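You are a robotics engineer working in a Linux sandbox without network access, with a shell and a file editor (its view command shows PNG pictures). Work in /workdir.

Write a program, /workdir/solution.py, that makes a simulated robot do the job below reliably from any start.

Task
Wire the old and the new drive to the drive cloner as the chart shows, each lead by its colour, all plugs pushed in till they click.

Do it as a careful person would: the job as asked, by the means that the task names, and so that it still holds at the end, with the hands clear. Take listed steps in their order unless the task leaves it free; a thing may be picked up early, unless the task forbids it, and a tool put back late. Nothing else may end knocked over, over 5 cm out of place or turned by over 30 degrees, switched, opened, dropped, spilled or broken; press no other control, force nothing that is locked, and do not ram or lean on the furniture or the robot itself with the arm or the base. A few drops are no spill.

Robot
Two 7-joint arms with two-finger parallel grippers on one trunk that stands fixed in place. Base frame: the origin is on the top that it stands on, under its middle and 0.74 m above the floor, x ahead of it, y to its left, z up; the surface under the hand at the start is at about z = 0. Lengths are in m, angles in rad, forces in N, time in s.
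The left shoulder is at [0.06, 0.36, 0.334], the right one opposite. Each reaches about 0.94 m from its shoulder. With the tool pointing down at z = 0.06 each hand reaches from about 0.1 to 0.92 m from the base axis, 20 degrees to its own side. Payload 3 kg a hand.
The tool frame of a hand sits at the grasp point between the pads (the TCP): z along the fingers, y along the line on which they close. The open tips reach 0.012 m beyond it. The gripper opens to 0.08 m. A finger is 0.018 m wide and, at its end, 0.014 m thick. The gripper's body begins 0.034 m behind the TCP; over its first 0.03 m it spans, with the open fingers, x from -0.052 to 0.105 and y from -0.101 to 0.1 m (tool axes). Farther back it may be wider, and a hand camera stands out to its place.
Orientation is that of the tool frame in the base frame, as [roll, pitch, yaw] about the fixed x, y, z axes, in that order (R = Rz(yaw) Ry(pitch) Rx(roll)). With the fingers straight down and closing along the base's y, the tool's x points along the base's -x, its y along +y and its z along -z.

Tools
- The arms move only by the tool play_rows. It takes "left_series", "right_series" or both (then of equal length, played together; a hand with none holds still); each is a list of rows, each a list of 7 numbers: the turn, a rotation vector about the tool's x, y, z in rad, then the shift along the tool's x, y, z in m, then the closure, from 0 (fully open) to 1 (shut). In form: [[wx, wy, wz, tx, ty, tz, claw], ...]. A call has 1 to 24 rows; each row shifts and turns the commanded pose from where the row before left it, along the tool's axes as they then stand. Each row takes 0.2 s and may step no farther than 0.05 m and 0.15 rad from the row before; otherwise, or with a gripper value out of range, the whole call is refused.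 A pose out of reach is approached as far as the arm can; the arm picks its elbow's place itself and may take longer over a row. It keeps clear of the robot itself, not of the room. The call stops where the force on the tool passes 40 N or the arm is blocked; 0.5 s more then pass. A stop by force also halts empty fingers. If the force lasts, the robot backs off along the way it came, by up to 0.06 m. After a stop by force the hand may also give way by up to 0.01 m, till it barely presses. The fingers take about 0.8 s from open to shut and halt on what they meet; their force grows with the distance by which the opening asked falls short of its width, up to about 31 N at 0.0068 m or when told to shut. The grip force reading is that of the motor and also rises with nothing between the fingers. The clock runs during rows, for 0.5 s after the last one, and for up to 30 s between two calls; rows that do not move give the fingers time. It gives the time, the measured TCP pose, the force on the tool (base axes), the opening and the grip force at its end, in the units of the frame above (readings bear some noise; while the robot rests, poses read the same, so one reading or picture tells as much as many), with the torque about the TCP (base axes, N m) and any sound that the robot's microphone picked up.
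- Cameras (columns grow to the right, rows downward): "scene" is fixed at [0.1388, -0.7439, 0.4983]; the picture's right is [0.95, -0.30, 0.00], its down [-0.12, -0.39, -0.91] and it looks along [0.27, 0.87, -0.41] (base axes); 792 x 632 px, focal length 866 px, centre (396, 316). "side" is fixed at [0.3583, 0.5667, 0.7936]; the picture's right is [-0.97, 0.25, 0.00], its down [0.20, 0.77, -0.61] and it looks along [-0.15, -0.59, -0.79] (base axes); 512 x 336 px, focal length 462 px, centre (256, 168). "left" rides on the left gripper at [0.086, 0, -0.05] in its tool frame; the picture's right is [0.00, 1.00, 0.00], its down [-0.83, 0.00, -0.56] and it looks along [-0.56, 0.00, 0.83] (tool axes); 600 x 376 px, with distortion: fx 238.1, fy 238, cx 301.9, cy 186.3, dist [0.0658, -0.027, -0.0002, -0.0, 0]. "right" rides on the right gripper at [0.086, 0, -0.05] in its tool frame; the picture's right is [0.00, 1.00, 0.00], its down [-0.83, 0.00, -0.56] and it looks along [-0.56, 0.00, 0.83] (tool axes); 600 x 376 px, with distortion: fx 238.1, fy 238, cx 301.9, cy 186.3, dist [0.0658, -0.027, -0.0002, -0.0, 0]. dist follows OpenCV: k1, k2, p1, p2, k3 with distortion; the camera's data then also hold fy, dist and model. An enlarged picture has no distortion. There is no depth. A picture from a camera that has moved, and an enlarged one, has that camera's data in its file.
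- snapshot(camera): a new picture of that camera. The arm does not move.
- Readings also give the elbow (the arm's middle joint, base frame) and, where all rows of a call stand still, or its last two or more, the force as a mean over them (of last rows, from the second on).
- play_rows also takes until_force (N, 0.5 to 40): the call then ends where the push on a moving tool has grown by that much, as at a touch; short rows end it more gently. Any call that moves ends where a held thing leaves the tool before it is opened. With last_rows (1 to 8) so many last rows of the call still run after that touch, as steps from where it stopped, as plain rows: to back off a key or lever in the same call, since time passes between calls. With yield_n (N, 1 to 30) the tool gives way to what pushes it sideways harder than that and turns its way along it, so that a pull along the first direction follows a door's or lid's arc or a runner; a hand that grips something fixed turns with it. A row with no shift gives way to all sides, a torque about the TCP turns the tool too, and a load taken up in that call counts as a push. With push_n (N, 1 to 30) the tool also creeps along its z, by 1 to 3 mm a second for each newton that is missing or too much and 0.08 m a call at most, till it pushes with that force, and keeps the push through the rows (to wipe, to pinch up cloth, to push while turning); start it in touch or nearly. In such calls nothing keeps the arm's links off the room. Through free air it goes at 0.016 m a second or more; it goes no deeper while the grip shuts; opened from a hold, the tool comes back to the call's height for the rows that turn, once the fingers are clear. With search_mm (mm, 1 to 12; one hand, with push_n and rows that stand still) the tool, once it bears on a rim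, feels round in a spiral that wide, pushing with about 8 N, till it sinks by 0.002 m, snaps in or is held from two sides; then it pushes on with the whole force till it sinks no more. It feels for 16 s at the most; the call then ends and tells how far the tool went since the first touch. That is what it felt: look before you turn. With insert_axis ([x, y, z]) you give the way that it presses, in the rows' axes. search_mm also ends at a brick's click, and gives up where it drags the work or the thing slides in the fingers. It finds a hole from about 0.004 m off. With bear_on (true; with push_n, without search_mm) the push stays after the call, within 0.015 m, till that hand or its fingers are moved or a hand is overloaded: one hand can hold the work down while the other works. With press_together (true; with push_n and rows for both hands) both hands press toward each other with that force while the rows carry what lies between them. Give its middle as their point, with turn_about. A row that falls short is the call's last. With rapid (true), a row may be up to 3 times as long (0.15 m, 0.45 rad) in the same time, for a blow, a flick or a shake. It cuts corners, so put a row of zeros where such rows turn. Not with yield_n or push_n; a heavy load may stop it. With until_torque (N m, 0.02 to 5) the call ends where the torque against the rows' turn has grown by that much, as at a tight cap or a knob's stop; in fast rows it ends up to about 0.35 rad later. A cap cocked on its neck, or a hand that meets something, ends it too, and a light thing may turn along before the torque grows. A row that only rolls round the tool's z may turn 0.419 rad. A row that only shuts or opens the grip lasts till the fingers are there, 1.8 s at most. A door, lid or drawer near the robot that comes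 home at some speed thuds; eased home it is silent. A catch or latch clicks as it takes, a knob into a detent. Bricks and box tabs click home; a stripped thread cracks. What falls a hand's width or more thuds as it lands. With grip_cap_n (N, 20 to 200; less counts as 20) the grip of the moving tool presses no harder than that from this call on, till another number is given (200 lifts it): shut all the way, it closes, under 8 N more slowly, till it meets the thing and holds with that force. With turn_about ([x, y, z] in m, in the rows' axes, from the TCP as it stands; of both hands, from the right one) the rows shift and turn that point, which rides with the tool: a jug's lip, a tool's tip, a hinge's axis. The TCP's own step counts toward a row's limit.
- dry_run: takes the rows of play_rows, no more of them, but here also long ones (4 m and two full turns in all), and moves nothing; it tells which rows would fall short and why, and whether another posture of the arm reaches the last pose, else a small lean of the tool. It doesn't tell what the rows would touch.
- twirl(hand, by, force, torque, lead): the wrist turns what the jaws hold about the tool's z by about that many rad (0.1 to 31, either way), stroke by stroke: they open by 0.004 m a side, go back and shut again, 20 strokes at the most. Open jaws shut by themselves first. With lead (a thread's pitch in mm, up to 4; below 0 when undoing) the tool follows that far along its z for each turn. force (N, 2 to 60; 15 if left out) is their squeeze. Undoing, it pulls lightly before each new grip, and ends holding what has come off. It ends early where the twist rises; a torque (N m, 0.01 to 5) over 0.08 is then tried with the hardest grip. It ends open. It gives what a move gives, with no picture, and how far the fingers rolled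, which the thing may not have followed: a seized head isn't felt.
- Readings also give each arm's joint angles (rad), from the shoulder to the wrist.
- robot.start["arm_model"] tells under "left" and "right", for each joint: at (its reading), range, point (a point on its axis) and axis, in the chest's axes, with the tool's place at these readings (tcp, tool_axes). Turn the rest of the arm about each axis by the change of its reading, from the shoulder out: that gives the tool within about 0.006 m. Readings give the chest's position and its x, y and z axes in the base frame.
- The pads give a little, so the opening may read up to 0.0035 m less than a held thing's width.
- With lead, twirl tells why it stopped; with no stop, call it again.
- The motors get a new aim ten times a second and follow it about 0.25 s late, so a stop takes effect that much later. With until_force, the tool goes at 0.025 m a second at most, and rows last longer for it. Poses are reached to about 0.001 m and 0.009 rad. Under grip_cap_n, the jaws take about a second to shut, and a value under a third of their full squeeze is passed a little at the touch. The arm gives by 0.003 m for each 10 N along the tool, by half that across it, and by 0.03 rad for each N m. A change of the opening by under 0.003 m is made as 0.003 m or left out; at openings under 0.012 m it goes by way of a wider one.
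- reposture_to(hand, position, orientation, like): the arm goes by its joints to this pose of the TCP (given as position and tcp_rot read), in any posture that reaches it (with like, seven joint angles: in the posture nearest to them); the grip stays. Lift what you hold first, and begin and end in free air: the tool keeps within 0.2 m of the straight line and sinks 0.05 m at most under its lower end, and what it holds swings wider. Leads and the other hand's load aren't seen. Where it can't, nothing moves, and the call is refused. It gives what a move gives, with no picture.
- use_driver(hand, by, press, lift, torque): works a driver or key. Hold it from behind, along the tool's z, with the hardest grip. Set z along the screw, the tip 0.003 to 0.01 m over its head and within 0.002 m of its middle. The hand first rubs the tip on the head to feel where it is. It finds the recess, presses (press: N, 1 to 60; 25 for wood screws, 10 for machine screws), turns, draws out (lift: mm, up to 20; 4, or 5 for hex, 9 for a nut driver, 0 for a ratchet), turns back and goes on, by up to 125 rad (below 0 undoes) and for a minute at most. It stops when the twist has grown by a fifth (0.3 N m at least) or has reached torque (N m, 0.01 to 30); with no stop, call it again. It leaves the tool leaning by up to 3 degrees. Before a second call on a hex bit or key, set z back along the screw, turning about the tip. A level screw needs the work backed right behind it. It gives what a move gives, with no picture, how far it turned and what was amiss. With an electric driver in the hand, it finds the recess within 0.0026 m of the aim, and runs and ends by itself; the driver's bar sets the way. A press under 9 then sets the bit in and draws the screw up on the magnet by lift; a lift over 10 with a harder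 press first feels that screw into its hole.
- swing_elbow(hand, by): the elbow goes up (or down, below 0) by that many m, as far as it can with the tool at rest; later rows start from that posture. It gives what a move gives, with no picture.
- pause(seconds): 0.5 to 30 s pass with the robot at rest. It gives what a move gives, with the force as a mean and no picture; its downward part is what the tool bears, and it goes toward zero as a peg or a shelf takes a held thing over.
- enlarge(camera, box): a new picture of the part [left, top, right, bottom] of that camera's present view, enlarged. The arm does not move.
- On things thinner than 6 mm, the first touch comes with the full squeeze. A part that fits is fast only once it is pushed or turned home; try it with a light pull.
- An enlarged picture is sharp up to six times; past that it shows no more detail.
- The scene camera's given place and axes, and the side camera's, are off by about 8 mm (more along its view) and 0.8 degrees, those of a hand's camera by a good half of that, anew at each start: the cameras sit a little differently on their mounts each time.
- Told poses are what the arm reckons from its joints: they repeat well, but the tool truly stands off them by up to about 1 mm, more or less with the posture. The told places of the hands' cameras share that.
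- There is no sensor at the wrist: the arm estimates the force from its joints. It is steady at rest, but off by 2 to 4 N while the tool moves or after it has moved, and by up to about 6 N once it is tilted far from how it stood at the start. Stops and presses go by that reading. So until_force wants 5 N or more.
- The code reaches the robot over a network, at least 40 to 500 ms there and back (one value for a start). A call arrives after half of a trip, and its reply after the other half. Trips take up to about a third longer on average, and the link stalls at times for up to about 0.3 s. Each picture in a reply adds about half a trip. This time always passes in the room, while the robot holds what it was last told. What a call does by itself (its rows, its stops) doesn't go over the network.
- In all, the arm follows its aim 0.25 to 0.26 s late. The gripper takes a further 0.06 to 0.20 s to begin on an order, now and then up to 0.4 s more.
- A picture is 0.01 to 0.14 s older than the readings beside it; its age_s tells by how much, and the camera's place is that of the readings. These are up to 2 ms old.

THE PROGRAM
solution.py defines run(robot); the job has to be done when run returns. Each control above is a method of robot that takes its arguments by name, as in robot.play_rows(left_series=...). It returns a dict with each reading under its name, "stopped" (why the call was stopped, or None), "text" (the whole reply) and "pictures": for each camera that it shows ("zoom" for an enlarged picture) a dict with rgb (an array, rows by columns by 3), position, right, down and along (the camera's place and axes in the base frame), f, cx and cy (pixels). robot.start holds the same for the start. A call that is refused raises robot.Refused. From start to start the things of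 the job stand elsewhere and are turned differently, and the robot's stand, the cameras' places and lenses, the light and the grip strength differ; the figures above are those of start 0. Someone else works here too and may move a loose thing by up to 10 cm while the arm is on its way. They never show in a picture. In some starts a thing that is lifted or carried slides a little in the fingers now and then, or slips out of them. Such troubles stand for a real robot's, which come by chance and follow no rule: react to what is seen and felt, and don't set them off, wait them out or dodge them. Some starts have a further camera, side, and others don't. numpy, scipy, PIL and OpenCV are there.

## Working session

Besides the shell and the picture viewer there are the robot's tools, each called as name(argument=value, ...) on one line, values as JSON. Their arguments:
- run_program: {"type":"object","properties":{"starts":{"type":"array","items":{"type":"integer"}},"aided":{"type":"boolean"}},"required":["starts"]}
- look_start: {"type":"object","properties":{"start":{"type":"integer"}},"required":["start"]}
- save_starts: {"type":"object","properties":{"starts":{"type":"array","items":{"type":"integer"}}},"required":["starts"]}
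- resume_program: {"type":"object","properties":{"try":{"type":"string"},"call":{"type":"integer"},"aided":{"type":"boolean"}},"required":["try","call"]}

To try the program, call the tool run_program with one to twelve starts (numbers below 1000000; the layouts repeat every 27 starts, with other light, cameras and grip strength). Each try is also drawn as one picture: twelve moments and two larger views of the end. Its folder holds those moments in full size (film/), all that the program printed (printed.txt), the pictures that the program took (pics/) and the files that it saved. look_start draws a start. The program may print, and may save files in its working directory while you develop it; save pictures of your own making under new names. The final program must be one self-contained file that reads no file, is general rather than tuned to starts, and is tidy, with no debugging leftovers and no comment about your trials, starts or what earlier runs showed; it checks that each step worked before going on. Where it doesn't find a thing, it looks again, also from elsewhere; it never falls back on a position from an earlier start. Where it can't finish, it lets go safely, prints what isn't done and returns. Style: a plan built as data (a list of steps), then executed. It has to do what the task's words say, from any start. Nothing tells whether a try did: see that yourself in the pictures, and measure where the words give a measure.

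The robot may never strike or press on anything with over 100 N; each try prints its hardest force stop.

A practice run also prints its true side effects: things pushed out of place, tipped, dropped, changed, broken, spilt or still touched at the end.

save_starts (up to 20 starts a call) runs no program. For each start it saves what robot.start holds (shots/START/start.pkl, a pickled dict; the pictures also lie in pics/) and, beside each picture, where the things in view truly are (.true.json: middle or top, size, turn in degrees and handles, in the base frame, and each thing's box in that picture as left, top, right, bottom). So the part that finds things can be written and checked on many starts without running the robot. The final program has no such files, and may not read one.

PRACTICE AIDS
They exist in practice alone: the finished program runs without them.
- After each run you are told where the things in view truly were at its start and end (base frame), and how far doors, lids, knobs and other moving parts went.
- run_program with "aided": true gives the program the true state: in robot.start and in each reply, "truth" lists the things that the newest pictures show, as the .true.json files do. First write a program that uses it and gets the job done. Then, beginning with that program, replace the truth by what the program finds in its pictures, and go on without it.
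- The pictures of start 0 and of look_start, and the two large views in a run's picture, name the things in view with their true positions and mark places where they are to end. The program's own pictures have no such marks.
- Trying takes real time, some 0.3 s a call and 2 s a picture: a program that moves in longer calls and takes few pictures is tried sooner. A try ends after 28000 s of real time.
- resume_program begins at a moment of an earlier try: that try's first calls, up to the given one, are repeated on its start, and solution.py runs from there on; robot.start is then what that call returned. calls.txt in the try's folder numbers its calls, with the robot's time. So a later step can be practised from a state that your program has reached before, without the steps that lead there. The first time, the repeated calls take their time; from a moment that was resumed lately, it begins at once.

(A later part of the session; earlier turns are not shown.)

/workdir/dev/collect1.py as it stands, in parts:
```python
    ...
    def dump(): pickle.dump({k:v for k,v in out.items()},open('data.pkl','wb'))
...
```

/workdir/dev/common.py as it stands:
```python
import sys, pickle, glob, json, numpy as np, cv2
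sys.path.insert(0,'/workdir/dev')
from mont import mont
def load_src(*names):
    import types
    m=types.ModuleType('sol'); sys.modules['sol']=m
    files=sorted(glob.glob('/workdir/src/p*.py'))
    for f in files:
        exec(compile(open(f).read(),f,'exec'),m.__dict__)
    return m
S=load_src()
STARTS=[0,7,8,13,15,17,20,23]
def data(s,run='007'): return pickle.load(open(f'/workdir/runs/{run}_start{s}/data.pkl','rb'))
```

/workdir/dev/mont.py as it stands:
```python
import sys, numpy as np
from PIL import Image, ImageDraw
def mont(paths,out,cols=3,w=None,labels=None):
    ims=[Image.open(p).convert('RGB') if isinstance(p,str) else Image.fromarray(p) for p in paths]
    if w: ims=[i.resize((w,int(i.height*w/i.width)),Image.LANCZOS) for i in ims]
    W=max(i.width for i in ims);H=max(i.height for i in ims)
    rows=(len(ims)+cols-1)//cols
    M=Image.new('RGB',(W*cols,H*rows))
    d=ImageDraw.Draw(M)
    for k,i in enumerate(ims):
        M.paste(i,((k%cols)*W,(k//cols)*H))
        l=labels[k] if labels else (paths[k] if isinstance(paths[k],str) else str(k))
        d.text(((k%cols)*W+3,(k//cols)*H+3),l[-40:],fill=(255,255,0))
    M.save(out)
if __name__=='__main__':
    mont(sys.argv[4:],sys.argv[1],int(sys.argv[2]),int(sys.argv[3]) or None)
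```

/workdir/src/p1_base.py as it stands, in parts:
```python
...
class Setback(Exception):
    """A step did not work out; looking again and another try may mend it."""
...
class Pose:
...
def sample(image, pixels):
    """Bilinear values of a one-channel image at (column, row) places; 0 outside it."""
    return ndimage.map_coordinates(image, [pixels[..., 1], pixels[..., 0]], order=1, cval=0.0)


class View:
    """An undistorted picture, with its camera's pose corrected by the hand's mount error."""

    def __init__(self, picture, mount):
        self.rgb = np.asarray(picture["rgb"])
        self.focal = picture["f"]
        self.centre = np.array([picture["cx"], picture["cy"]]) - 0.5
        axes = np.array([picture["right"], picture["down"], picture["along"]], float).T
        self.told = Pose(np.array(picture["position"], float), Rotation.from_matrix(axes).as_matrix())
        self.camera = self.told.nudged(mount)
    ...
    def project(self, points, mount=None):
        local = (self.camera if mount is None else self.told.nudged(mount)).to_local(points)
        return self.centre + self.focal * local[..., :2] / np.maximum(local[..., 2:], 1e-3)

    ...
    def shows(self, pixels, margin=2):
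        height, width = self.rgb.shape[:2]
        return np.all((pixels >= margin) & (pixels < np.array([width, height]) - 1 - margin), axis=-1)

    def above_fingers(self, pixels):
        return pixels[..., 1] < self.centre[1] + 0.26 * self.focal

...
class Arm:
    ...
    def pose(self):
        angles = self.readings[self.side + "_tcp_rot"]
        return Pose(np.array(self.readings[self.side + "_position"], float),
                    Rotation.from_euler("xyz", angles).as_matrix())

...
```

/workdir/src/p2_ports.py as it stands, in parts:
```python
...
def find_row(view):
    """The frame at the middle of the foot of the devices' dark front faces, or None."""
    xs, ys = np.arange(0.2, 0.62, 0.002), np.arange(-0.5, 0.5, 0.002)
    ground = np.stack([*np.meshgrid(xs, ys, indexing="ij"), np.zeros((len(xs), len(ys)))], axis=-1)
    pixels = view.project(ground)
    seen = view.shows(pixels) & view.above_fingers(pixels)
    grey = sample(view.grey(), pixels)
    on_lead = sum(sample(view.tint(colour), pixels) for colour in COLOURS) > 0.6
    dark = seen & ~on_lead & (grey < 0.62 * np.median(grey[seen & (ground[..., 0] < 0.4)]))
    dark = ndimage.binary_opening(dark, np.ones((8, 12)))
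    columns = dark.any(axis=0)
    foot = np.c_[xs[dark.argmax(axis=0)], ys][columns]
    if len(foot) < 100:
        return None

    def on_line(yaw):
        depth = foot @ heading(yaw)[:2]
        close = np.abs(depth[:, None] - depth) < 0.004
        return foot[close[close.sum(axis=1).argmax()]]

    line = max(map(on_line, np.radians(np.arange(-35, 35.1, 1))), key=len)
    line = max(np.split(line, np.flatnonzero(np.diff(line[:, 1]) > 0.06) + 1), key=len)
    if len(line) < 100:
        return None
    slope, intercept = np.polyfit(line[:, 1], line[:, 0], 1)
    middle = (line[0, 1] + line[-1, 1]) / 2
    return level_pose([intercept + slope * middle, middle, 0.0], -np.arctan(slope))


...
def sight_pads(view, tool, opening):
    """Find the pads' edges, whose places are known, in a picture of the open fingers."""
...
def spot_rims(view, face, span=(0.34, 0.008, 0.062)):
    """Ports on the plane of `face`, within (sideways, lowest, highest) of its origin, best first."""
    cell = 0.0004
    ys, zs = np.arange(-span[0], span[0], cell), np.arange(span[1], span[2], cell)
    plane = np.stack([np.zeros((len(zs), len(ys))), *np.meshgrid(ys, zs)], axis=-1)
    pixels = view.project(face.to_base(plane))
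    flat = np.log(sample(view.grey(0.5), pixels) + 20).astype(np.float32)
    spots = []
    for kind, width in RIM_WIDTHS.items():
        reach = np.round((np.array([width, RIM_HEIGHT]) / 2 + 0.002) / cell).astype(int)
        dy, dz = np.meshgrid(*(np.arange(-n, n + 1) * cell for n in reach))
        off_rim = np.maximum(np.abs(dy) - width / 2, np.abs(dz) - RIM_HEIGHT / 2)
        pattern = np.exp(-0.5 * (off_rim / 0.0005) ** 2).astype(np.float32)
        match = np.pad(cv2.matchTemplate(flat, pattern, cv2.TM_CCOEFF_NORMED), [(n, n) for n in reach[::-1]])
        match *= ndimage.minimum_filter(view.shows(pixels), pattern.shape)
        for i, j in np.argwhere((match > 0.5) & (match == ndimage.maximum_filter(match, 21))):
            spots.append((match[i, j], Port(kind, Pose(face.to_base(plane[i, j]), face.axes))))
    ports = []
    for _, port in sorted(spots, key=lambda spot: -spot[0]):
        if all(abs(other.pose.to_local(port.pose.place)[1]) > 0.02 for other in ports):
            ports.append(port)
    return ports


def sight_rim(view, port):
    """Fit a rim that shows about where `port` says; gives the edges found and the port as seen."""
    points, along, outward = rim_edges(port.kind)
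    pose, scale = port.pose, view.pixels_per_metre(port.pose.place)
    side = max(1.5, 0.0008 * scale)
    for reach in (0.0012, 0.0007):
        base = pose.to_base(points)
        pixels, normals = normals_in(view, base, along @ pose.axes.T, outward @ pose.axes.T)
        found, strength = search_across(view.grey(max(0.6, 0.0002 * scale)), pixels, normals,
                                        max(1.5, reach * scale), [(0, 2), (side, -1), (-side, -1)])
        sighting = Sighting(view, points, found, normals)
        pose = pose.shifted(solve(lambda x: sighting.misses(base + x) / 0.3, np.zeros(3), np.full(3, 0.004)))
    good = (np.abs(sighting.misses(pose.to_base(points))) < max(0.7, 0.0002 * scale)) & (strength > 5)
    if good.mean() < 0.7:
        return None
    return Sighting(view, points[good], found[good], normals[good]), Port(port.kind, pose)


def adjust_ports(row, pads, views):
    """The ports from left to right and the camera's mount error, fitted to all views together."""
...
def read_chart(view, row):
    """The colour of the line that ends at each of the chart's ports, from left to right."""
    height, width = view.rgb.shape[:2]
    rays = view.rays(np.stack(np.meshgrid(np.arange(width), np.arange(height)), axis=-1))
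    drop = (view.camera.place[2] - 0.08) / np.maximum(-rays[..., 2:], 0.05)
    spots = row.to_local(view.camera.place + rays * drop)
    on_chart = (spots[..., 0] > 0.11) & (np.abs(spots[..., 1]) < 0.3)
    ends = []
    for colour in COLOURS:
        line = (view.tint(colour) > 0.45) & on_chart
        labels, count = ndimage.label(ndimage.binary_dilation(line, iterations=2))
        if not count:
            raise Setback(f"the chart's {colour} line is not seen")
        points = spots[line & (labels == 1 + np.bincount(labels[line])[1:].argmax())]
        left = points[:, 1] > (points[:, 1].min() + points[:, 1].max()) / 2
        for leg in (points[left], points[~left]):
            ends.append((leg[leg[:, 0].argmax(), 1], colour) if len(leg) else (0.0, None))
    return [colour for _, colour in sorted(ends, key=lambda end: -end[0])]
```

View /workdir/dev/m1.png

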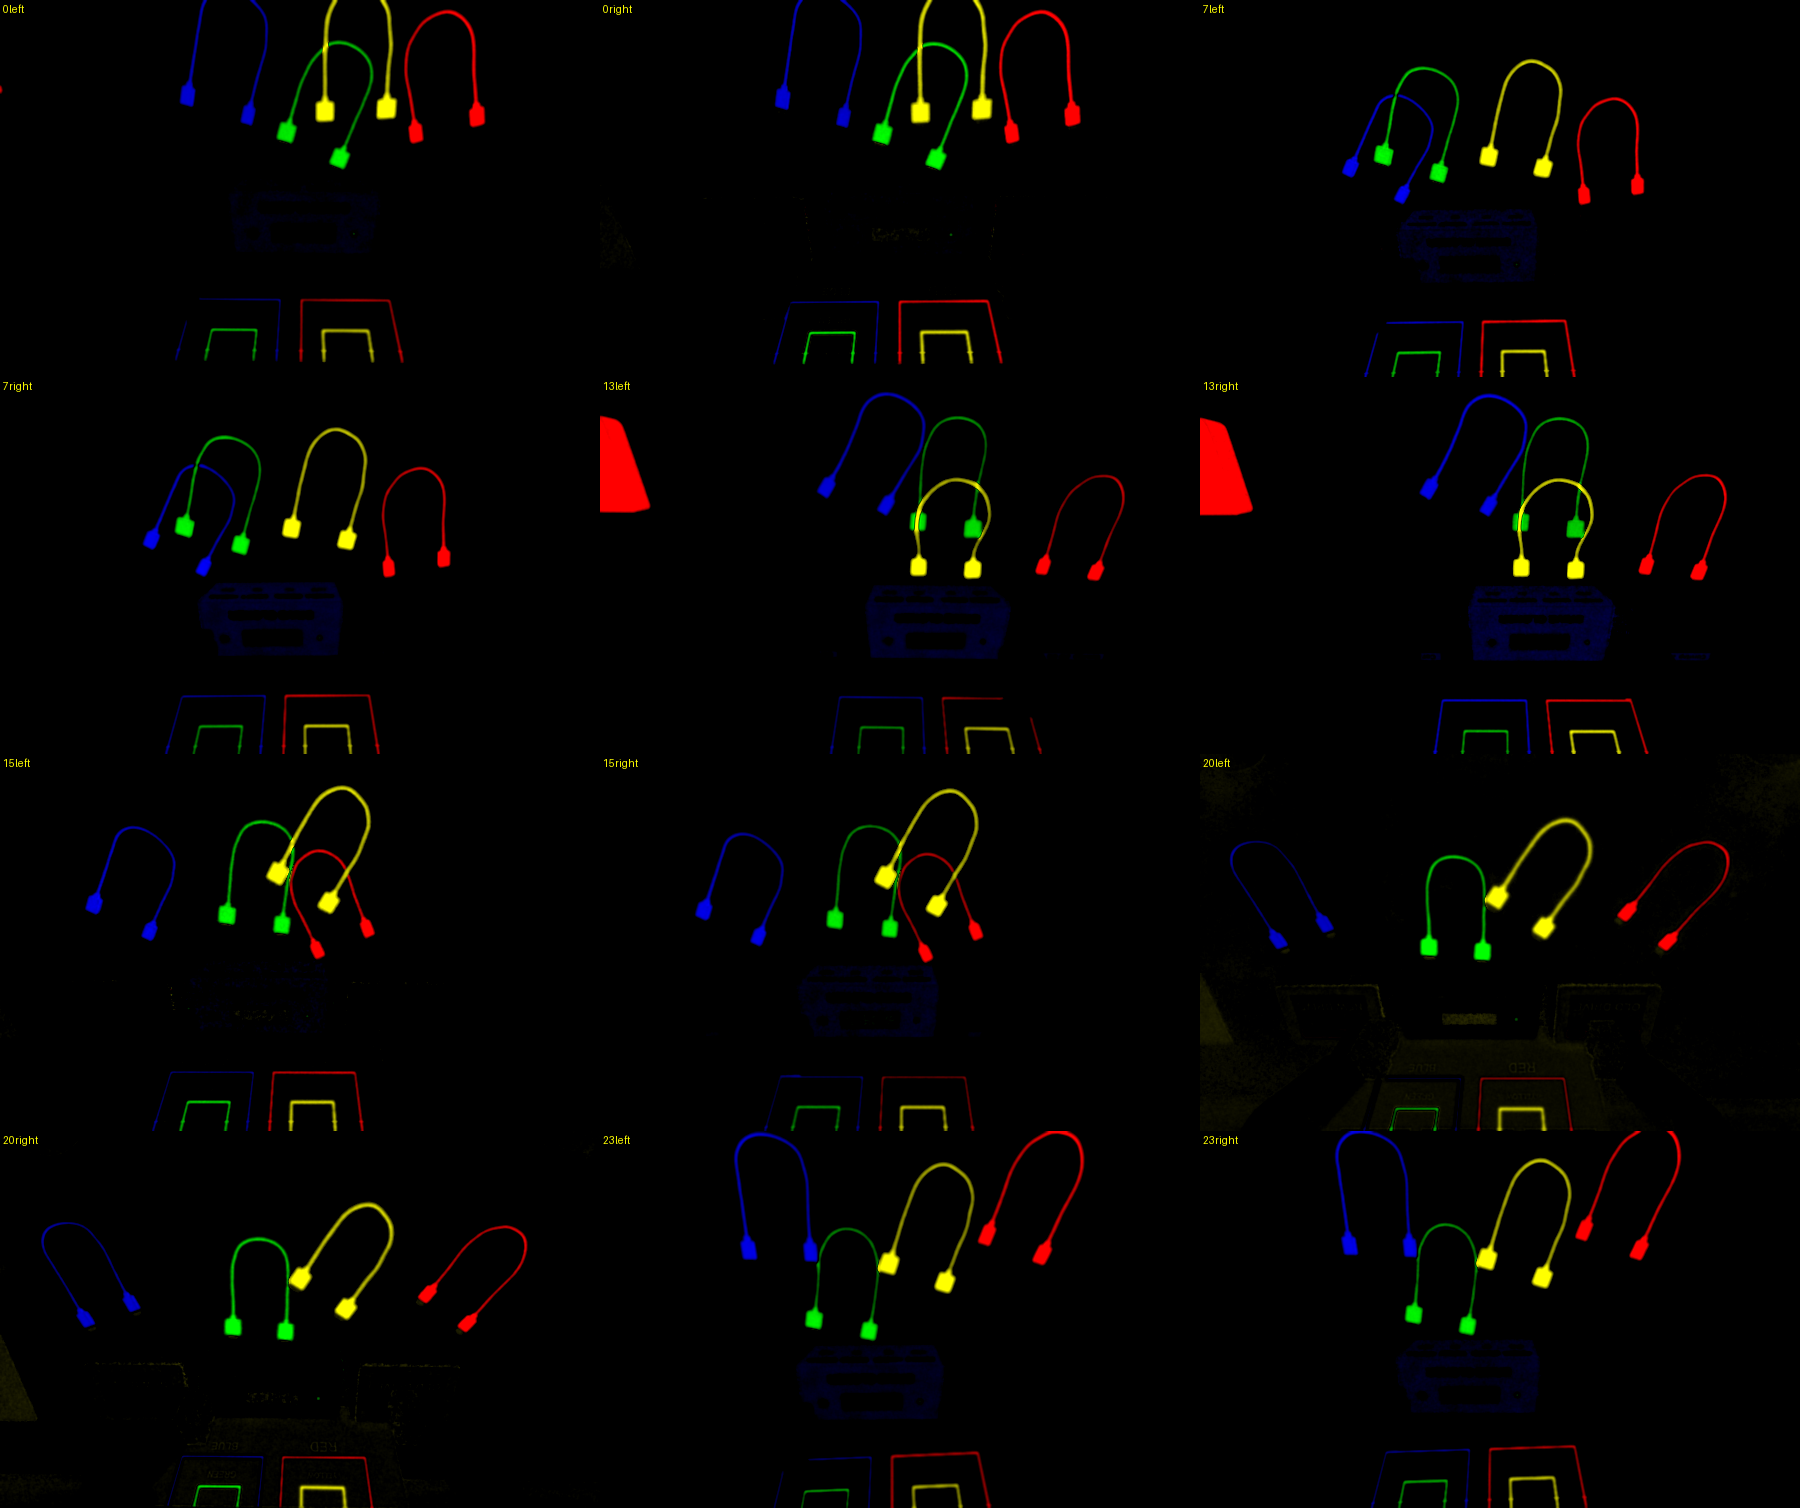

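```bash
cd /workdir && cat > dev/t3.py <<'EOF'
from common import *
from scipy import ndimage
ims=[];lab=[]
for s in STARTS:
  for side in ('left','right'):
    d=data(s); view=S.View(d[side+'top'],np.zeros(6))
    xs, ys = np.arange(0.2, 0.62, 0.002), np.arange(-0.5, 0.5, 0.002)
    ground = np.stack([*np.meshgrid(xs, ys, indexing="ij"), np.zeros((len(xs), len(ys)))], axis=-1)
    pixels = view.project(ground)
    seen = view.shows(pixels) & view.above_fingers(pixels)
    grey = S.sample(view.grey(), pixels)
    med=np.median(grey[seen & (ground[..., 0] < 0.4)])
    r=grey/med
    im=np.stack([r<0.62,r<0.72,r<0.8],-1)*seen[...,None]
    ims.append((im*255).astype(np.uint8)); lab.append(str(s)+side)
mont(ims,'dev/m1.png',4,None,lab)
EOF
python dev/t3.py
```

```text
(no output)
```

View /workdir/dev/m1.png

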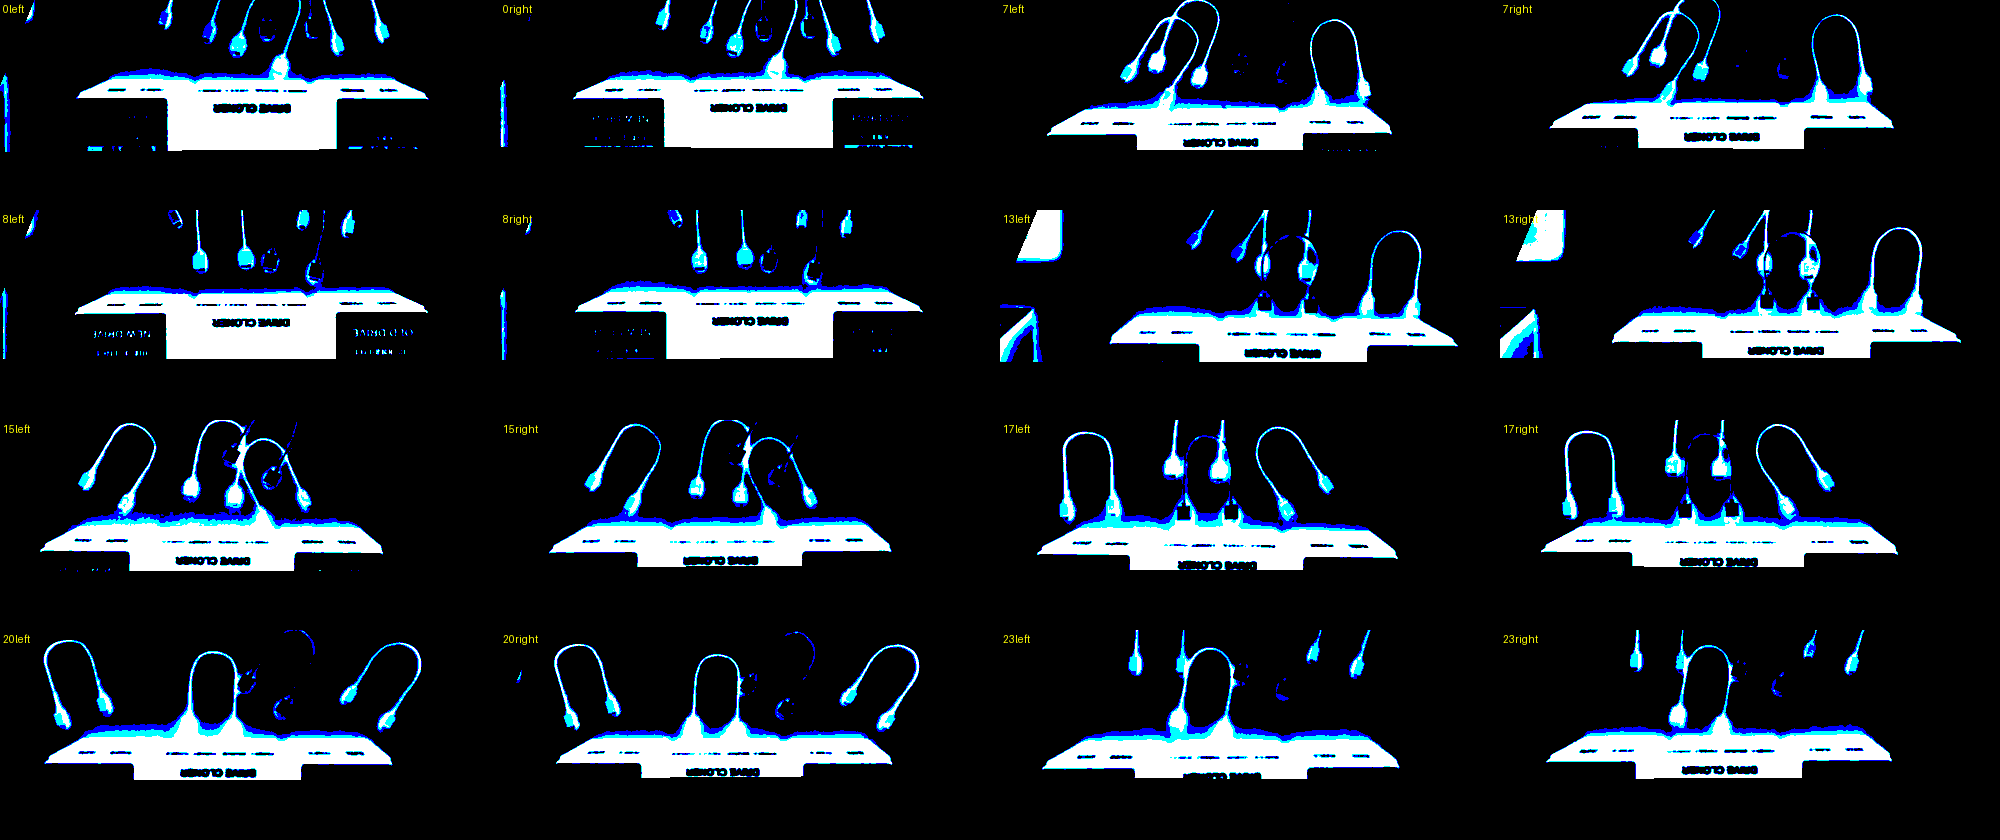

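```bash
cd /workdir && python - <<'EOF'
s=open('src/p2_ports.py').read()
old=s[s.index('    dark = seen & ~on_lead'):s.index('    if len(foot) < 100:')]
new='''    dark = seen & ~on_lead & (grey < 0.56 * np.median(grey[seen & (ground[..., 0] < 0.4)]))
    dark = ndimage.binary_opening(dark, np.ones((5, 12)))
    dark &= largest_patch(ndimage.binary_dilation(dark, np.ones((3, 21))))
    foot = np.c_[xs[dark.argmax(axis=0)], ys][dark.any(axis=0)]
'''
s=s.replace(old,new)
s=s.replace('''    line = max(np.split(line, np.flatnonzero(np.diff(line[:, 1]) > 0.06) + 1), key=len)
    if len(line) < 100:
        return None
''','')
s=s.replace('''        labels, count = ndimage.label(ndimage.binary_dilation(line, iterations=2))
        if not count:
            raise Setback(f"the chart's {colour} line is not seen")
        points = spots[line & (labels == 1 + np.bincount(labels[line])[1:].argmax())]
''','''        if not line.any():
            raise Setback(f"the chart's {colour} line is not seen")
        points = spots[line & largest_patch(ndimage.binary_dilation(line, iterations=2))]
''')
open('src/p2_ports.py','w').write(s)
s=open('src/p1_base.py').read()
s=s.replace('''class View:
''','''def largest_patch(mask):
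    labels, _ = ndimage.label(mask)
    return mask & (labels == np.bincount(labels[mask], minlength=1).argmax())


class View:
''')
open('src/p1_base.py','w').write(s)
EOF
cat > dev/t4.py <<'EOF'
from common import *
import time
np.set_printoptions(suppress=True,linewidth=200,precision=1)
res={}
for s in STARTS:
  for side in ('left','right'):
    d=data(s); z=np.zeros(6)
    r=S.find_row(S.View(d[side+'top'],z)); t0=time.time()
    pic,pl,ax,op=d[side+'pads']
    try:
        pads=S.sight_pads(S.View(pic,z),S.Pose(pl,ax),op)
        views=[S.View(p,z) for p in d[side+'ports']]
        ports,mount=S.adjust_ports(r,pads,views)
    except S.Setback as e:
        print(s,side,r.place.round(3)*1000,'SETBACK',e); continue
    P=np.array([p.pose.place for p in ports])*1000
    res[s,side]=(mount,[(p.kind,p.pose.place,p.pose.yaw) for p in ports])
    print(s,side,r.place*1000,'mount',mount[:3]*1000,np.degrees(mount[3:])*10,''.join(p.kind[0] for p in ports),'t%.1f'%(time.time()-t0))
    print('    x',P[:,0],'y',P[:,1]-P[:,1].mean(),round(P[:,1].mean(),1),'z',P[:,2])
    print('    ',S.read_chart(S.View(d[side+'chart'],mount),r))
pickle.dump(res,open('dev/cal7.pkl','wb'))
EOF
python dev/t4.py
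```

```text
0 left [361.2   2.    0. ] mount [-0.8  4.2  4.8] [-1.2 -3.5 -0.7] dppddppd t0.6
    x [364.5 365.  365.  364.6 364.6 364.4 365.3 364.9] y [ 230.   170.3   71.9   24.9  -25.   -71.9 -170.  -230.1] -0.5 z [36.6 36.1 36.1 36.4 36.4 36.5 35.6 36. ]
     ['red', 'yellow', 'red', 'yellow', 'blue', 'blue', 'green', 'green']
0 right [360.2  -2.    0. ] mount [3.  6.2 2.3] [-0.3 -1.5 -0.1] dppddppd t0.5
    x [363.4 364.6 364.3 364.  364.5 364.3 365.  363.6] y [ 229.7  170.2   71.9   24.9  -25.2  -72.2 -170.  -229.2] -0.4 z [36.1 35.1 35.9 36.3 36.1 36.6 36.3 38.1]
     ['red', 'yellow', 'yellow', 'red', 'blue', 'blue', 'green', 'green']
7 left [417.4 -55.    0. ] mount [-3.  -0.3 -6.1] [0.2 5.5 1.8] dppddppd t0.5
    x [412.9 414.7 414.  414.3 414.7 414.9 414.8 414.4] y [ 229.1  170.1   72.2   25.3  -24.8  -71.8 -170.2 -229.9] -49.5 z [38.1 36.3 36.9 36.6 36.2 36.  36.2 36.8]
     ['red', 'yellow', 'yellow', 'red', 'blue', 'green', 'green', 'blue']
7 right [407.6 -54.    0. ] mount [-4.   5.4 -1.7] [-3.4  3.4  0.2] dppddppd t0.5
    x [413.1 414.3 413.9 414.2 413.9 414.2 414.2 414. ] y [ 229.6  170.1   72.1   25.1  -25.   -71.9 -170.1 -229.9] -49.9 z [36.9 35.7 36.1 35.8 36.3 36.  36.1 36.6]
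     ['red', 'yellow', 'yellow', 'red', 'blue', 'blue', 'green', 'green']
8 left [368.3  -6.    0. ] mount [0.5 0.3 3.3] [1.5 0.6 2.6] dppddppd t0.5
    x [363.7 365.  364.6 365.1 364.2 364.7 364.6 363.3] y [ 229.5  169.9   72.1   25.   -25.   -71.9 -170.4 -229.2] 1.1 z [37.  35.6 35.9 35.3 36.2 35.6 35.6 37.1]
     ['red', 'yellow', 'yellow', 'red', 'blue', 'green', 'green', 'blue']
8 right [365.7  -2.    0. ] mount [-2.5 -1.6 -1.3] [-3.1  5.2  1.2] dppddppd t0.4
    x [364.1 365.3 365.  364.8 364.6 364.5 364.8 363.2] y [ 229.3  170.2   72.    24.9  -25.1  -72.  -170.  -229.3] -0.6 z [37.6 36.  35.9 36.  36.1 36.2 35.5 36.8]
     ['red', 'yellow', 'yellow', 'red', 'green', 'green', 'blue', 'blue']
13 left [416.9  59.    0. ] mount [ 0.5 -5.9 -2.1] [-4.6 -3.5 -2.1] dppddppd t0.5
    x [412.2 413.8 413.3 413.2 412.9 412.8 413.  411.3] y [ 229.3  170.2   72.    25.   -25.   -72.  -170.2 -229.3] 50.6 z [37.5 35.8 35.8 35.7 35.7 35.6 35.  36.5]
     ['red', 'red', 'yellow', 'yellow', 'blue', 'blue', 'green', 'green']
13 right [413.2  52.    0. ] mount [-5.6  2.9 -0.6] [-0.4 -2.1 -0.8] dppddppd t0.5
    x [413.4 414.2 413.9 414.  414.3 414.4 415.1 414.3] y [ 229.7  170.    72.    25.   -25.   -72.  -170.1 -229.5] 50.1 z [35.6 34.9 35.7 35.9 35.8 36.  35.8 36.9]
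     ['red', 'yellow', 'yellow', 'red', 'blue', 'green', 'green', 'blue']
15 left [413.9 -58.    0. ] mount [ 8.9 -0.8 -6.5] [-2.9  1.4 -3.1] dppddppd t0.6
    x [414.6 415.1 414.9 414.6 414.4 414.3 414.2 411.8] y [ 229.8  170.    71.7   24.7  -25.2  -72.1 -170.1 -228.7] -49.7 z [36.6 36.  36.  36.2 36.3 36.4 36.3 38.5]
     ['red', 'yellow', 'yellow', 'red', 'blue', 'blue', 'green', 'green']
15 right [412.9 -54.    0. ] mount [ 0.3  0.3 -5.7] [-3.7  1.5  2.6] dppddppd t0.5
    x [414.1 415.4 414.4 414.7 414.1 414.1 414.7 413.4] y [ 229.7  170.2   72.    24.9  -25.1  -72.  -170.2 -229.6] -50.4 z [35.6 34.5 35.5 35.4 36.2 36.3 36.  37.4]
     ['red', 'red', 'yellow', 'yellow', 'blue', 'blue', 'green', 'green']
17 left [419. -49.   0.] SETBACK 7 ports are seen instead of 8
17 right [413.5 -51.    0. ] mount [2.4 3.1 7.9] [ 1.5 -3.4 -2. ] dppddppd t0.5
    x [414.7 414.6 414.6 414.5 414.8 414.6 414.8 414.2] y [ 229.9  169.9   71.9   24.9  -25.1  -72.  -170.  -229.7] -50.3 z [35.3 35.5 35.8 36.  35.7 35.9 35.8 36.6]
     ['red', 'yellow', 'yellow', 'red', 'green', 'green', 'blue', 'blue']
20 left [416.8 -46.    0. ] mount [ 4.5 -2.2 -0.8] [-2.9 -2.5 -1.5] dppddppd t0.5
    x [412.7 415.1 414.6 414.6 414.6 414.6 415.8 414.3] y [ 228.9  170.1   72.    25.   -24.9  -71.8 -170.  -229.2] -50.2 z [38.  35.5 36.1 36.1 36.2 36.3 35.3 37. ]
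     ['yellow', 'yellow', 'red', 'red', 'blue', 'blue', 'green', 'green']
20 right [417.4 -42.    0. ] mount [  1.4   0.4 -13.5] [ 0.6 -6.   0.4] dppddppd t0.5
    x [414.9 415.4 414.7 414.8 414.9 415.  415.5 414.7] y [ 229.9  170.    72.1   25.1  -25.   -72.  -170.3 -229.9] -50.2 z [36.6 36.1 36.8 36.7 36.7 36.7 36.1 37. ]
     ['red', 'red', 'yellow', 'yellow', 'blue', 'blue', 'green', 'green']
23 left [422. -46.   0.] SETBACK 6 ports are seen instead of 8
23 right [412. -57.   0.] SETBACK 7 ports are seen instead of 8
```

```bash
cd /workdir && cat > dev/t5.py <<'EOF'
from common import *
ims=[];lab=[]
for s,side in ((17,'left'),(23,'left'),(23,'right')):
    d=data(s)
    for p in d[side+'ports']: ims.append(p['rgb']); lab.append(f'{s}{side}')
for s,side in ((0,'left'),(13,'left'),(20,'left')):
    ims.append(data(s)[side+'chart']['rgb']); lab.append(f'{s}{side}')
mont(ims,'dev/m1.png',3,None,lab)
EOF
python dev/t5.py
```

```text
(no output)
```

View /workdir/dev/m1.png

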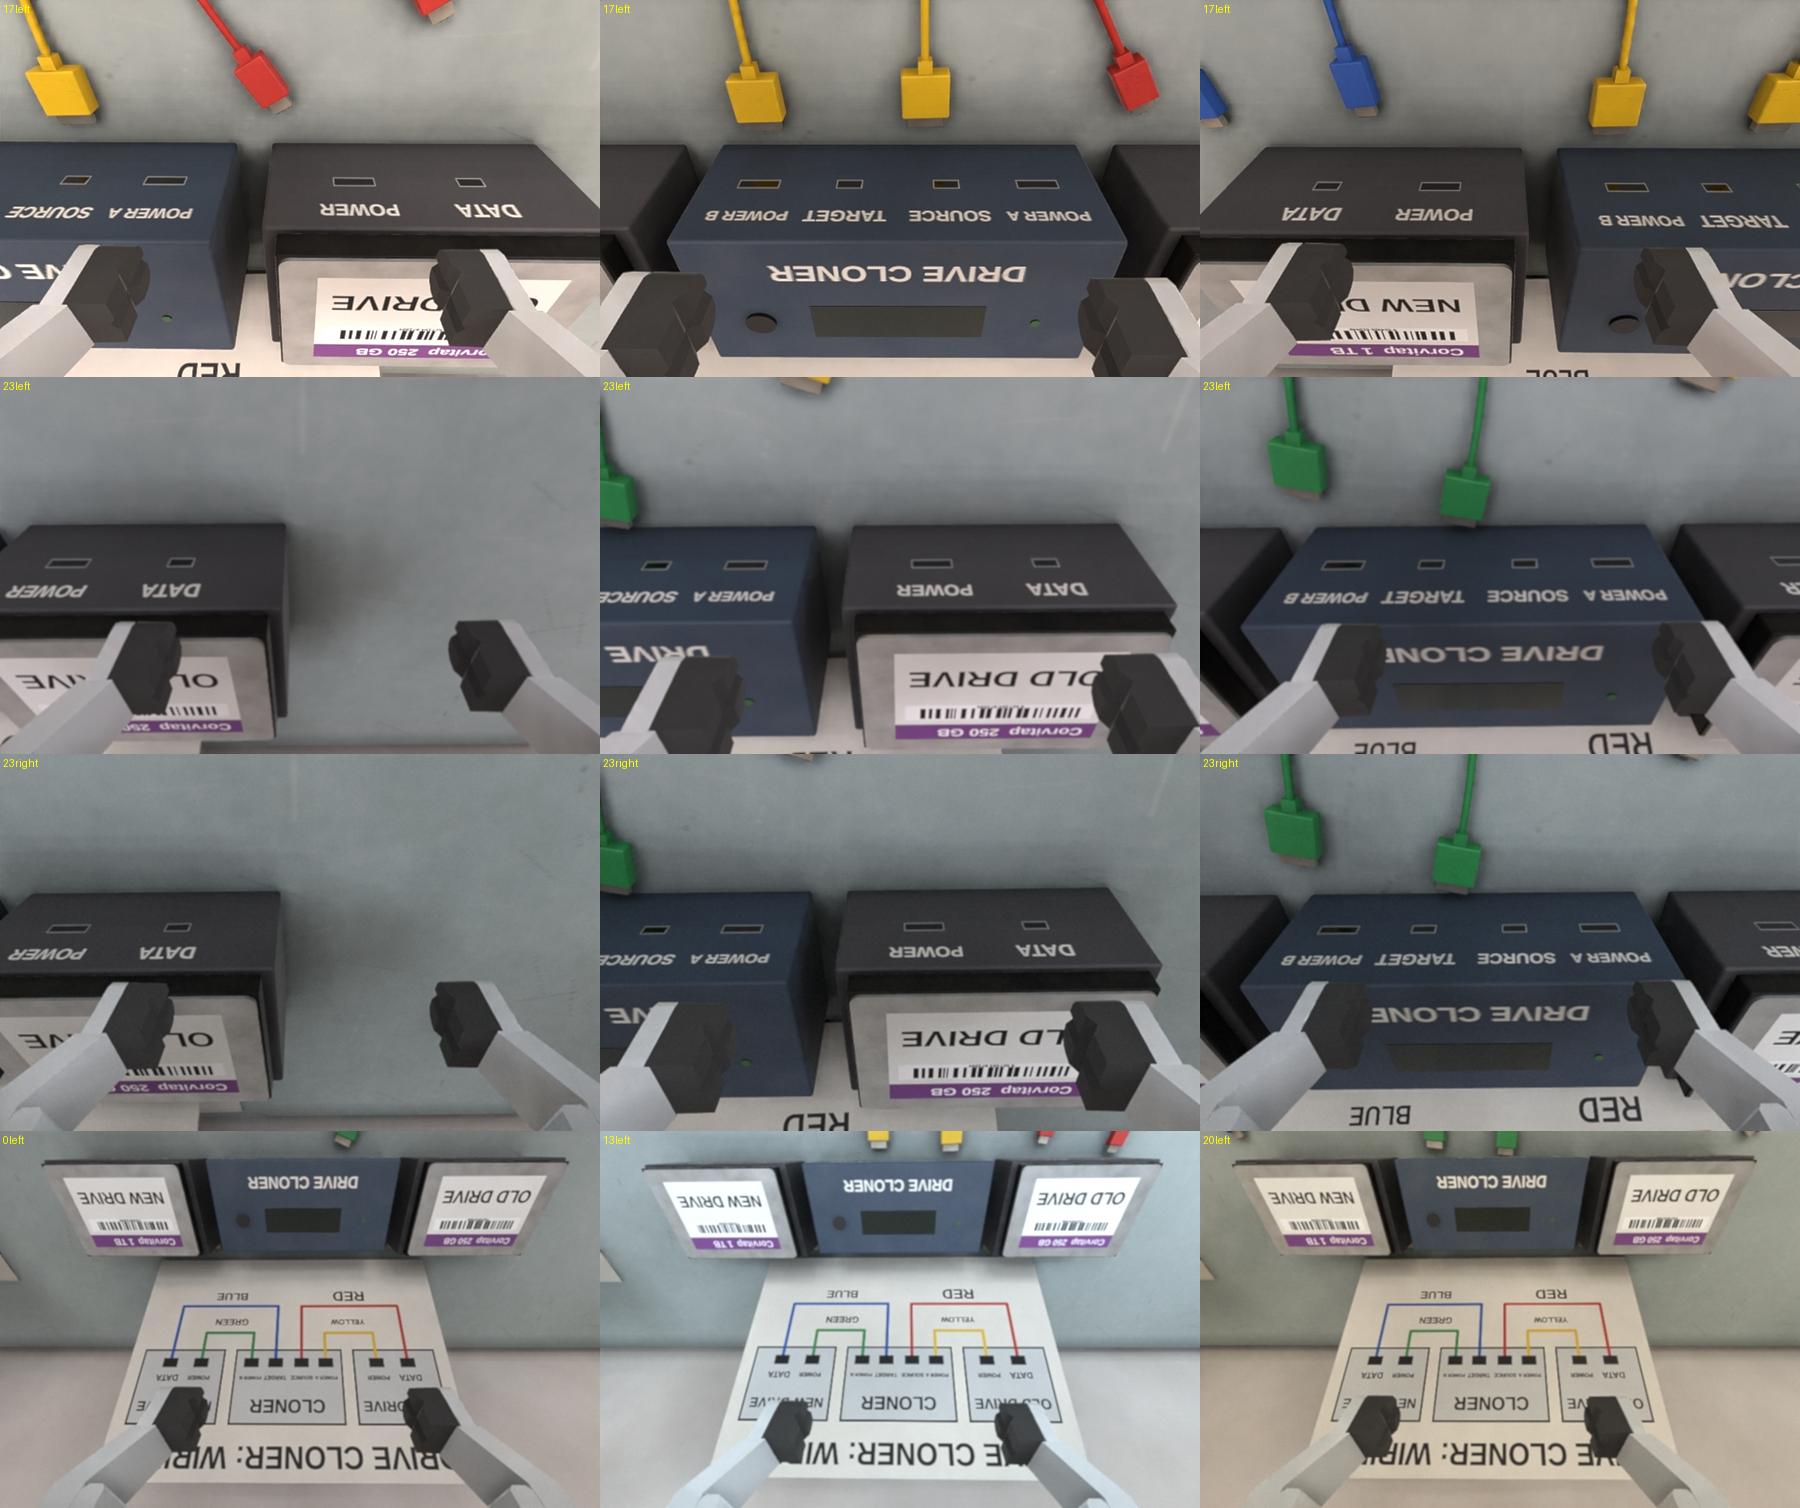

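```bash
cd /workdir && cat > dev/t6.py <<'EOF'
from common import *
from scipy import ndimage
np.set_printoptions(suppress=True,linewidth=200,precision=1)
src=open('/workdir/src/p2_ports.py').read().replace('    ports = []\n    for _, port in sorted','    print("   ",[(round(float(m),2),p.kind[0],round(float(p.pose.place[1])*1000)) for m,p in sorted(spots,key=lambda s:-s[0])])\n    ports = []\n    for _, port in sorted').replace('match > 0.5','match > 0.4').replace("    if good.mean() < 0.7:","    print('      good %.2f'%good.mean(),end='')\n    if good.mean() < 0.7:")
exec(src,S.__dict__)
for s,side in ((17,'left'),(17,'right'),(20,'left'),(13,'left')):
    d=data(s); z=np.zeros(6)
    r=S.find_row(S.View(d[side+'top'],z))
    print(s,side)
    for p in d[side+'ports']:
        v=S.View(p,z)
        for spot in S.spot_rims(v,r): S.sight_rim(v,spot)
        print()
EOF
python dev/t6.py
```

```text
17 left
    [(0.61, 'p', 15), (0.6, 'p', 121), (0.59, 'd', 19), (0.59, 'd', -37), (0.58, 'd', 127), (0.58, 'd', 9), (0.57, 'd', 117), (0.54, 'p', -40), (0.53, 'p', 185), (0.53, 'd', 188), (0.53, 'p', 191), (0.53, 'p', -34), (0.48, 'p', 120), (0.48, 'p', 16), (0.47, 'd', 109), (0.47, 'd', 135), (0.46, 'd', 13), (0.46, 'p', 13), (0.45, 'p', 123), (0.45, 'd', 121), (0.44, 'd', 114), (0.44, 'd', 123), (0.44, 'd', -49), (0.43, 'd', 188), (0.43, 'd', 13), (0.42, 'd', 127), (0.41, 'd', -37), (0.41, 'd', -37), (0.41, 'd', 188), (0.41, 'd', -22)]
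      good 1.00      good 0.77      good 1.00      good 0.64
    [(0.7, 'p', -128), (0.67, 'd', -78), (0.66, 'p', 25), (0.65, 'd', -25), (0.62, 'd', -133), (0.61, 'd', 30), (0.61, 'd', -123), (0.61, 'd', 20), (0.55, 'p', -82), (0.55, 'p', -29), (0.54, 'p', -21), (0.54, 'p', -75), (0.48, 'p', 25), (0.47, 'p', -128), (0.47, 'p', -128), (0.47, 'p', 25), (0.47, 'd', 23), (0.45, 'd', 24), (0.45, 'd', -127), (0.44, 'd', -129), (0.44, 'd', -141), (0.43, 'd', -25), (0.42, 'd', -78), (0.42, 'd', -25), (0.41, 'd', -78)]
      good 1.00      good 1.00      good 1.00      good 1.00
    [(0.73, 'd', -287), (0.7, 'p', -119), (0.67, 'd', -69), (0.65, 'p', -223), (0.65, 'd', -123), (0.64, 'd', -114), (0.59, 'p', -290), (0.58, 'd', -228), (0.58, 'p', -283), (0.58, 'd', -218), (0.56, 'p', -72), (0.56, 'p', -65), (0.51, 'p', -119), (0.49, 'p', -223), (0.48, 'p', -223), (0.48, 'd', -117), (0.48, 'p', -119), (0.47, 'd', -219), (0.46, 'd', -120), (0.45, 'd', -211), (0.45, 'd', -219), (0.45, 'd', -223), (0.45, 'd', -227), (0.45, 'd', -231), (0.44, 'd', -69), (0.44, 'd', -236), (0.43, 'd', -286), (0.43, 'd', -287), (0.42, 'd', -68), (0.41, 'd', -279)]
      good 1.00      good 1.00      good 1.00      good 1.00
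17 right
    [(0.75, 'p', 17), (0.74, 'd', -33), (0.73, 'd', 183), (0.7, 'p', 119), (0.64, 'd', 21), (0.64, 'd', 12), (0.62, 'd', 124), (0.62, 'd', 115), (0.59, 'p', 179), (0.59, 'p', -36), (0.59, 'p', 186), (0.58, 'p', -29), (0.51, 'p', 17), (0.49, 'p', 119), (0.49, 'p', 17), (0.48, 'p', 119), (0.48, 'd', 18), (0.48, 'd', 13), (0.46, 'd', 118), (0.46, 'd', 16), (0.46, 'd', 119), (0.45, 'd', -33), (0.45, 'd', 183), (0.45, 'd', -33), (0.45, 'd', 112), (0.43, 'd', 183), (0.43, 'd', 132), (0.43, 'd', 107), (0.41, 'd', 190)]
      good 1.00      good 1.00      good 1.00      good 1.00
    [(0.8, 'd', -77), (0.78, 'p', -126), (0.74, 'p', 23), (0.73, 'd', -26), (0.64, 'd', -131), (0.64, 'd', -122), (0.63, 'd', 19), (0.63, 'd', 28), (0.62, 'p', -81), (0.61, 'p', -74), (0.58, 'p', -29), (0.57, 'p', -22), (0.49, 'p', -126), (0.49, 'p', 23), (0.49, 'p', -126), (0.48, 'p', 23), (0.47, 'd', -125), (0.46, 'd', 24), (0.46, 'd', -125), (0.46, 'd', 19), (0.45, 'd', -77), (0.45, 'd', -77), (0.45, 'd', 23), (0.45, 'd', -26), (0.43, 'd', -26)]
      good 1.00      good 1.00      good 1.00      good 1.00
    [(0.76, 'd', -285), (0.75, 'p', -121), (0.73, 'p', -223), (0.69, 'd', -71), (0.65, 'd', -125), (0.64, 'd', -116), (0.62, 'd', -227), (0.62, 'd', -218), (0.59, 'p', -289), (0.58, 'p', -281), (0.55, 'p', -75), (0.55, 'p', -68), (0.5, 'p', -121), (0.49, 'p', -121), (0.49, 'p', -223), (0.48, 'p', -223), (0.47, 'd', -125), (0.47, 'd', -224), (0.46, 'd', -121), (0.46, 'd', -219), (0.45, 'd', -72), (0.44, 'd', -285), (0.44, 'd', -230), (0.44, 'd', -285), (0.43, 'd', -71), (0.41, 'd', -211), (0.41, 'd', -278)]
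      good 1.00      good 1.00      good 1.00      good 1.00
20 left
    [(0.73, 'p', 17), (0.72, 'd', -30), (0.71, 'p', 116), (0.69, 'd', 177), (0.57, 'd', 120), (0.57, 'd', 13), (0.56, 'd', 21), (0.56, 'd', 112), (0.53, 'p', -34), (0.52, 'p', 174), (0.51, 'p', -26), (0.51, 'p', 181), (0.45, 'p', 116), (0.44, 'p', 17), (0.44, 'p', 116), (0.44, 'p', 17), (0.43, 'd', 116), (0.42, 'd', 21), (0.42, 'd', 112), (0.41, 'd', 18), (0.41, 'd', 117), (0.4, 'd', -30), (0.4, 'd', 184)]
      good 1.00      good 1.00      good 1.00      good 1.00
    [(0.76, 'd', -79), (0.74, 'p', 19), (0.68, 'p', -126), (0.65, 'd', -29), (0.58, 'd', 23), (0.58, 'd', 15), (0.55, 'd', -122), (0.54, 'p', -83), (0.53, 'p', -75), (0.49, 'd', -130), (0.49, 'p', -32), (0.47, 'p', -25), (0.46, 'd', 112), (0.45, 'p', 18), (0.45, 'p', -126), (0.44, 'p', 19), (0.43, 'd', 19), (0.43, 'd', -129), (0.42, 'd', -79), (0.41, 'd', 20), (0.41, 'p', -126), (0.4, 'd', -28)]
      good 1.00      good 1.00      good 1.00      good 1.00      good 0.82
    [(0.82, 'd', -28), (0.74, 'p', -223), (0.73, 'd', -282), (0.71, 'd', -78), (0.67, 'p', -126), (0.58, 'd', -227), (0.58, 'd', -219), (0.56, 'p', -32), (0.56, 'd', -130), (0.54, 'p', -286), (0.53, 'p', -82), (0.53, 'p', -75), (0.53, 'p', -279), (0.47, 'd', -122), (0.46, 'p', -223), (0.45, 'p', -126), (0.43, 'p', -223), (0.43, 'd', -220), (0.42, 'p', -126), (0.42, 'd', -224), (0.42, 'd', -282), (0.41, 'd', -130), (0.41, 'd', -122), (0.41, 'd', -126), (0.41, 'd', -233)]
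      good 1.00      good 1.00      good 1.00      good 1.00      good 1.00
13 left
    [(0.72, 'd', 282), (0.7, 'p', 123), (0.69, 'd', 77), (0.66, 'p', 221), (0.54, 'd', 119), (0.53, 'd', 127), (0.53, 'p', 278), (0.51, 'd', 225), (0.51, 'p', 73), (0.51, 'p', 286), (0.49, 'd', 217), (0.49, 'p', 81), (0.45, 'p', 221), (0.43, 'p', 123), (0.42, 'd', 221), (0.41, 'p', 123), (0.41, 'p', 221), (0.4, 'd', 221)]
      good 1.00      good 1.00      good 1.00      good 1.00
    [(0.74, 'p', 123), (0.73, 'p', -20), (0.73, 'd', 76), (0.7, 'd', 27), (0.58, 'd', 119), (0.58, 'd', 127), (0.57, 'd', -16), (0.56, 'd', -24), (0.53, 'p', 73), (0.52, 'p', 80), (0.5, 'p', 23), (0.5, 'p', 31), (0.46, 'p', 123), (0.45, 'p', -20), (0.43, 'p', 123), (0.42, 'd', -16), (0.42, 'd', 127), (0.41, 'p', -20), (0.41, 'd', 125), (0.4, 'd', 27)]
      good 1.00      good 1.00      good 1.00      good 1.00
    [(0.74, 'p', -22), (0.73, 'd', 25), (0.73, 'p', -118), (0.72, 'd', -177), (0.58, 'd', -26), (0.58, 'd', -18), (0.58, 'd', -115), (0.58, 'd', -122), (0.53, 'p', 21), (0.53, 'p', 29), (0.53, 'p', -181), (0.5, 'p', -173), (0.46, 'p', -22), (0.44, 'p', -118), (0.43, 'd', -118), (0.43, 'd', -23), (0.43, 'p', -22), (0.43, 'p', -118), (0.41, 'd', 25), (0.4, 'd', -23)]
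      good 1.00      good 1.00      good 1.00      good 1.00
```

```bash
cd /workdir && cat > dev/t5.py <<'EOF'
from common import *
ims=[];lab=[]
for s,side in ((0,'left'),(13,'left'),(15,'right'),(17,'right'),(8,'left')):
    d=data(s)
    for p in d[side+'survey']: ims.append(p['rgb']); lab.append(f'{s}{side}')
mont(ims,'dev/m1.png',3,None,lab)
EOF
python dev/t5.py
```

```text
(no output)
```

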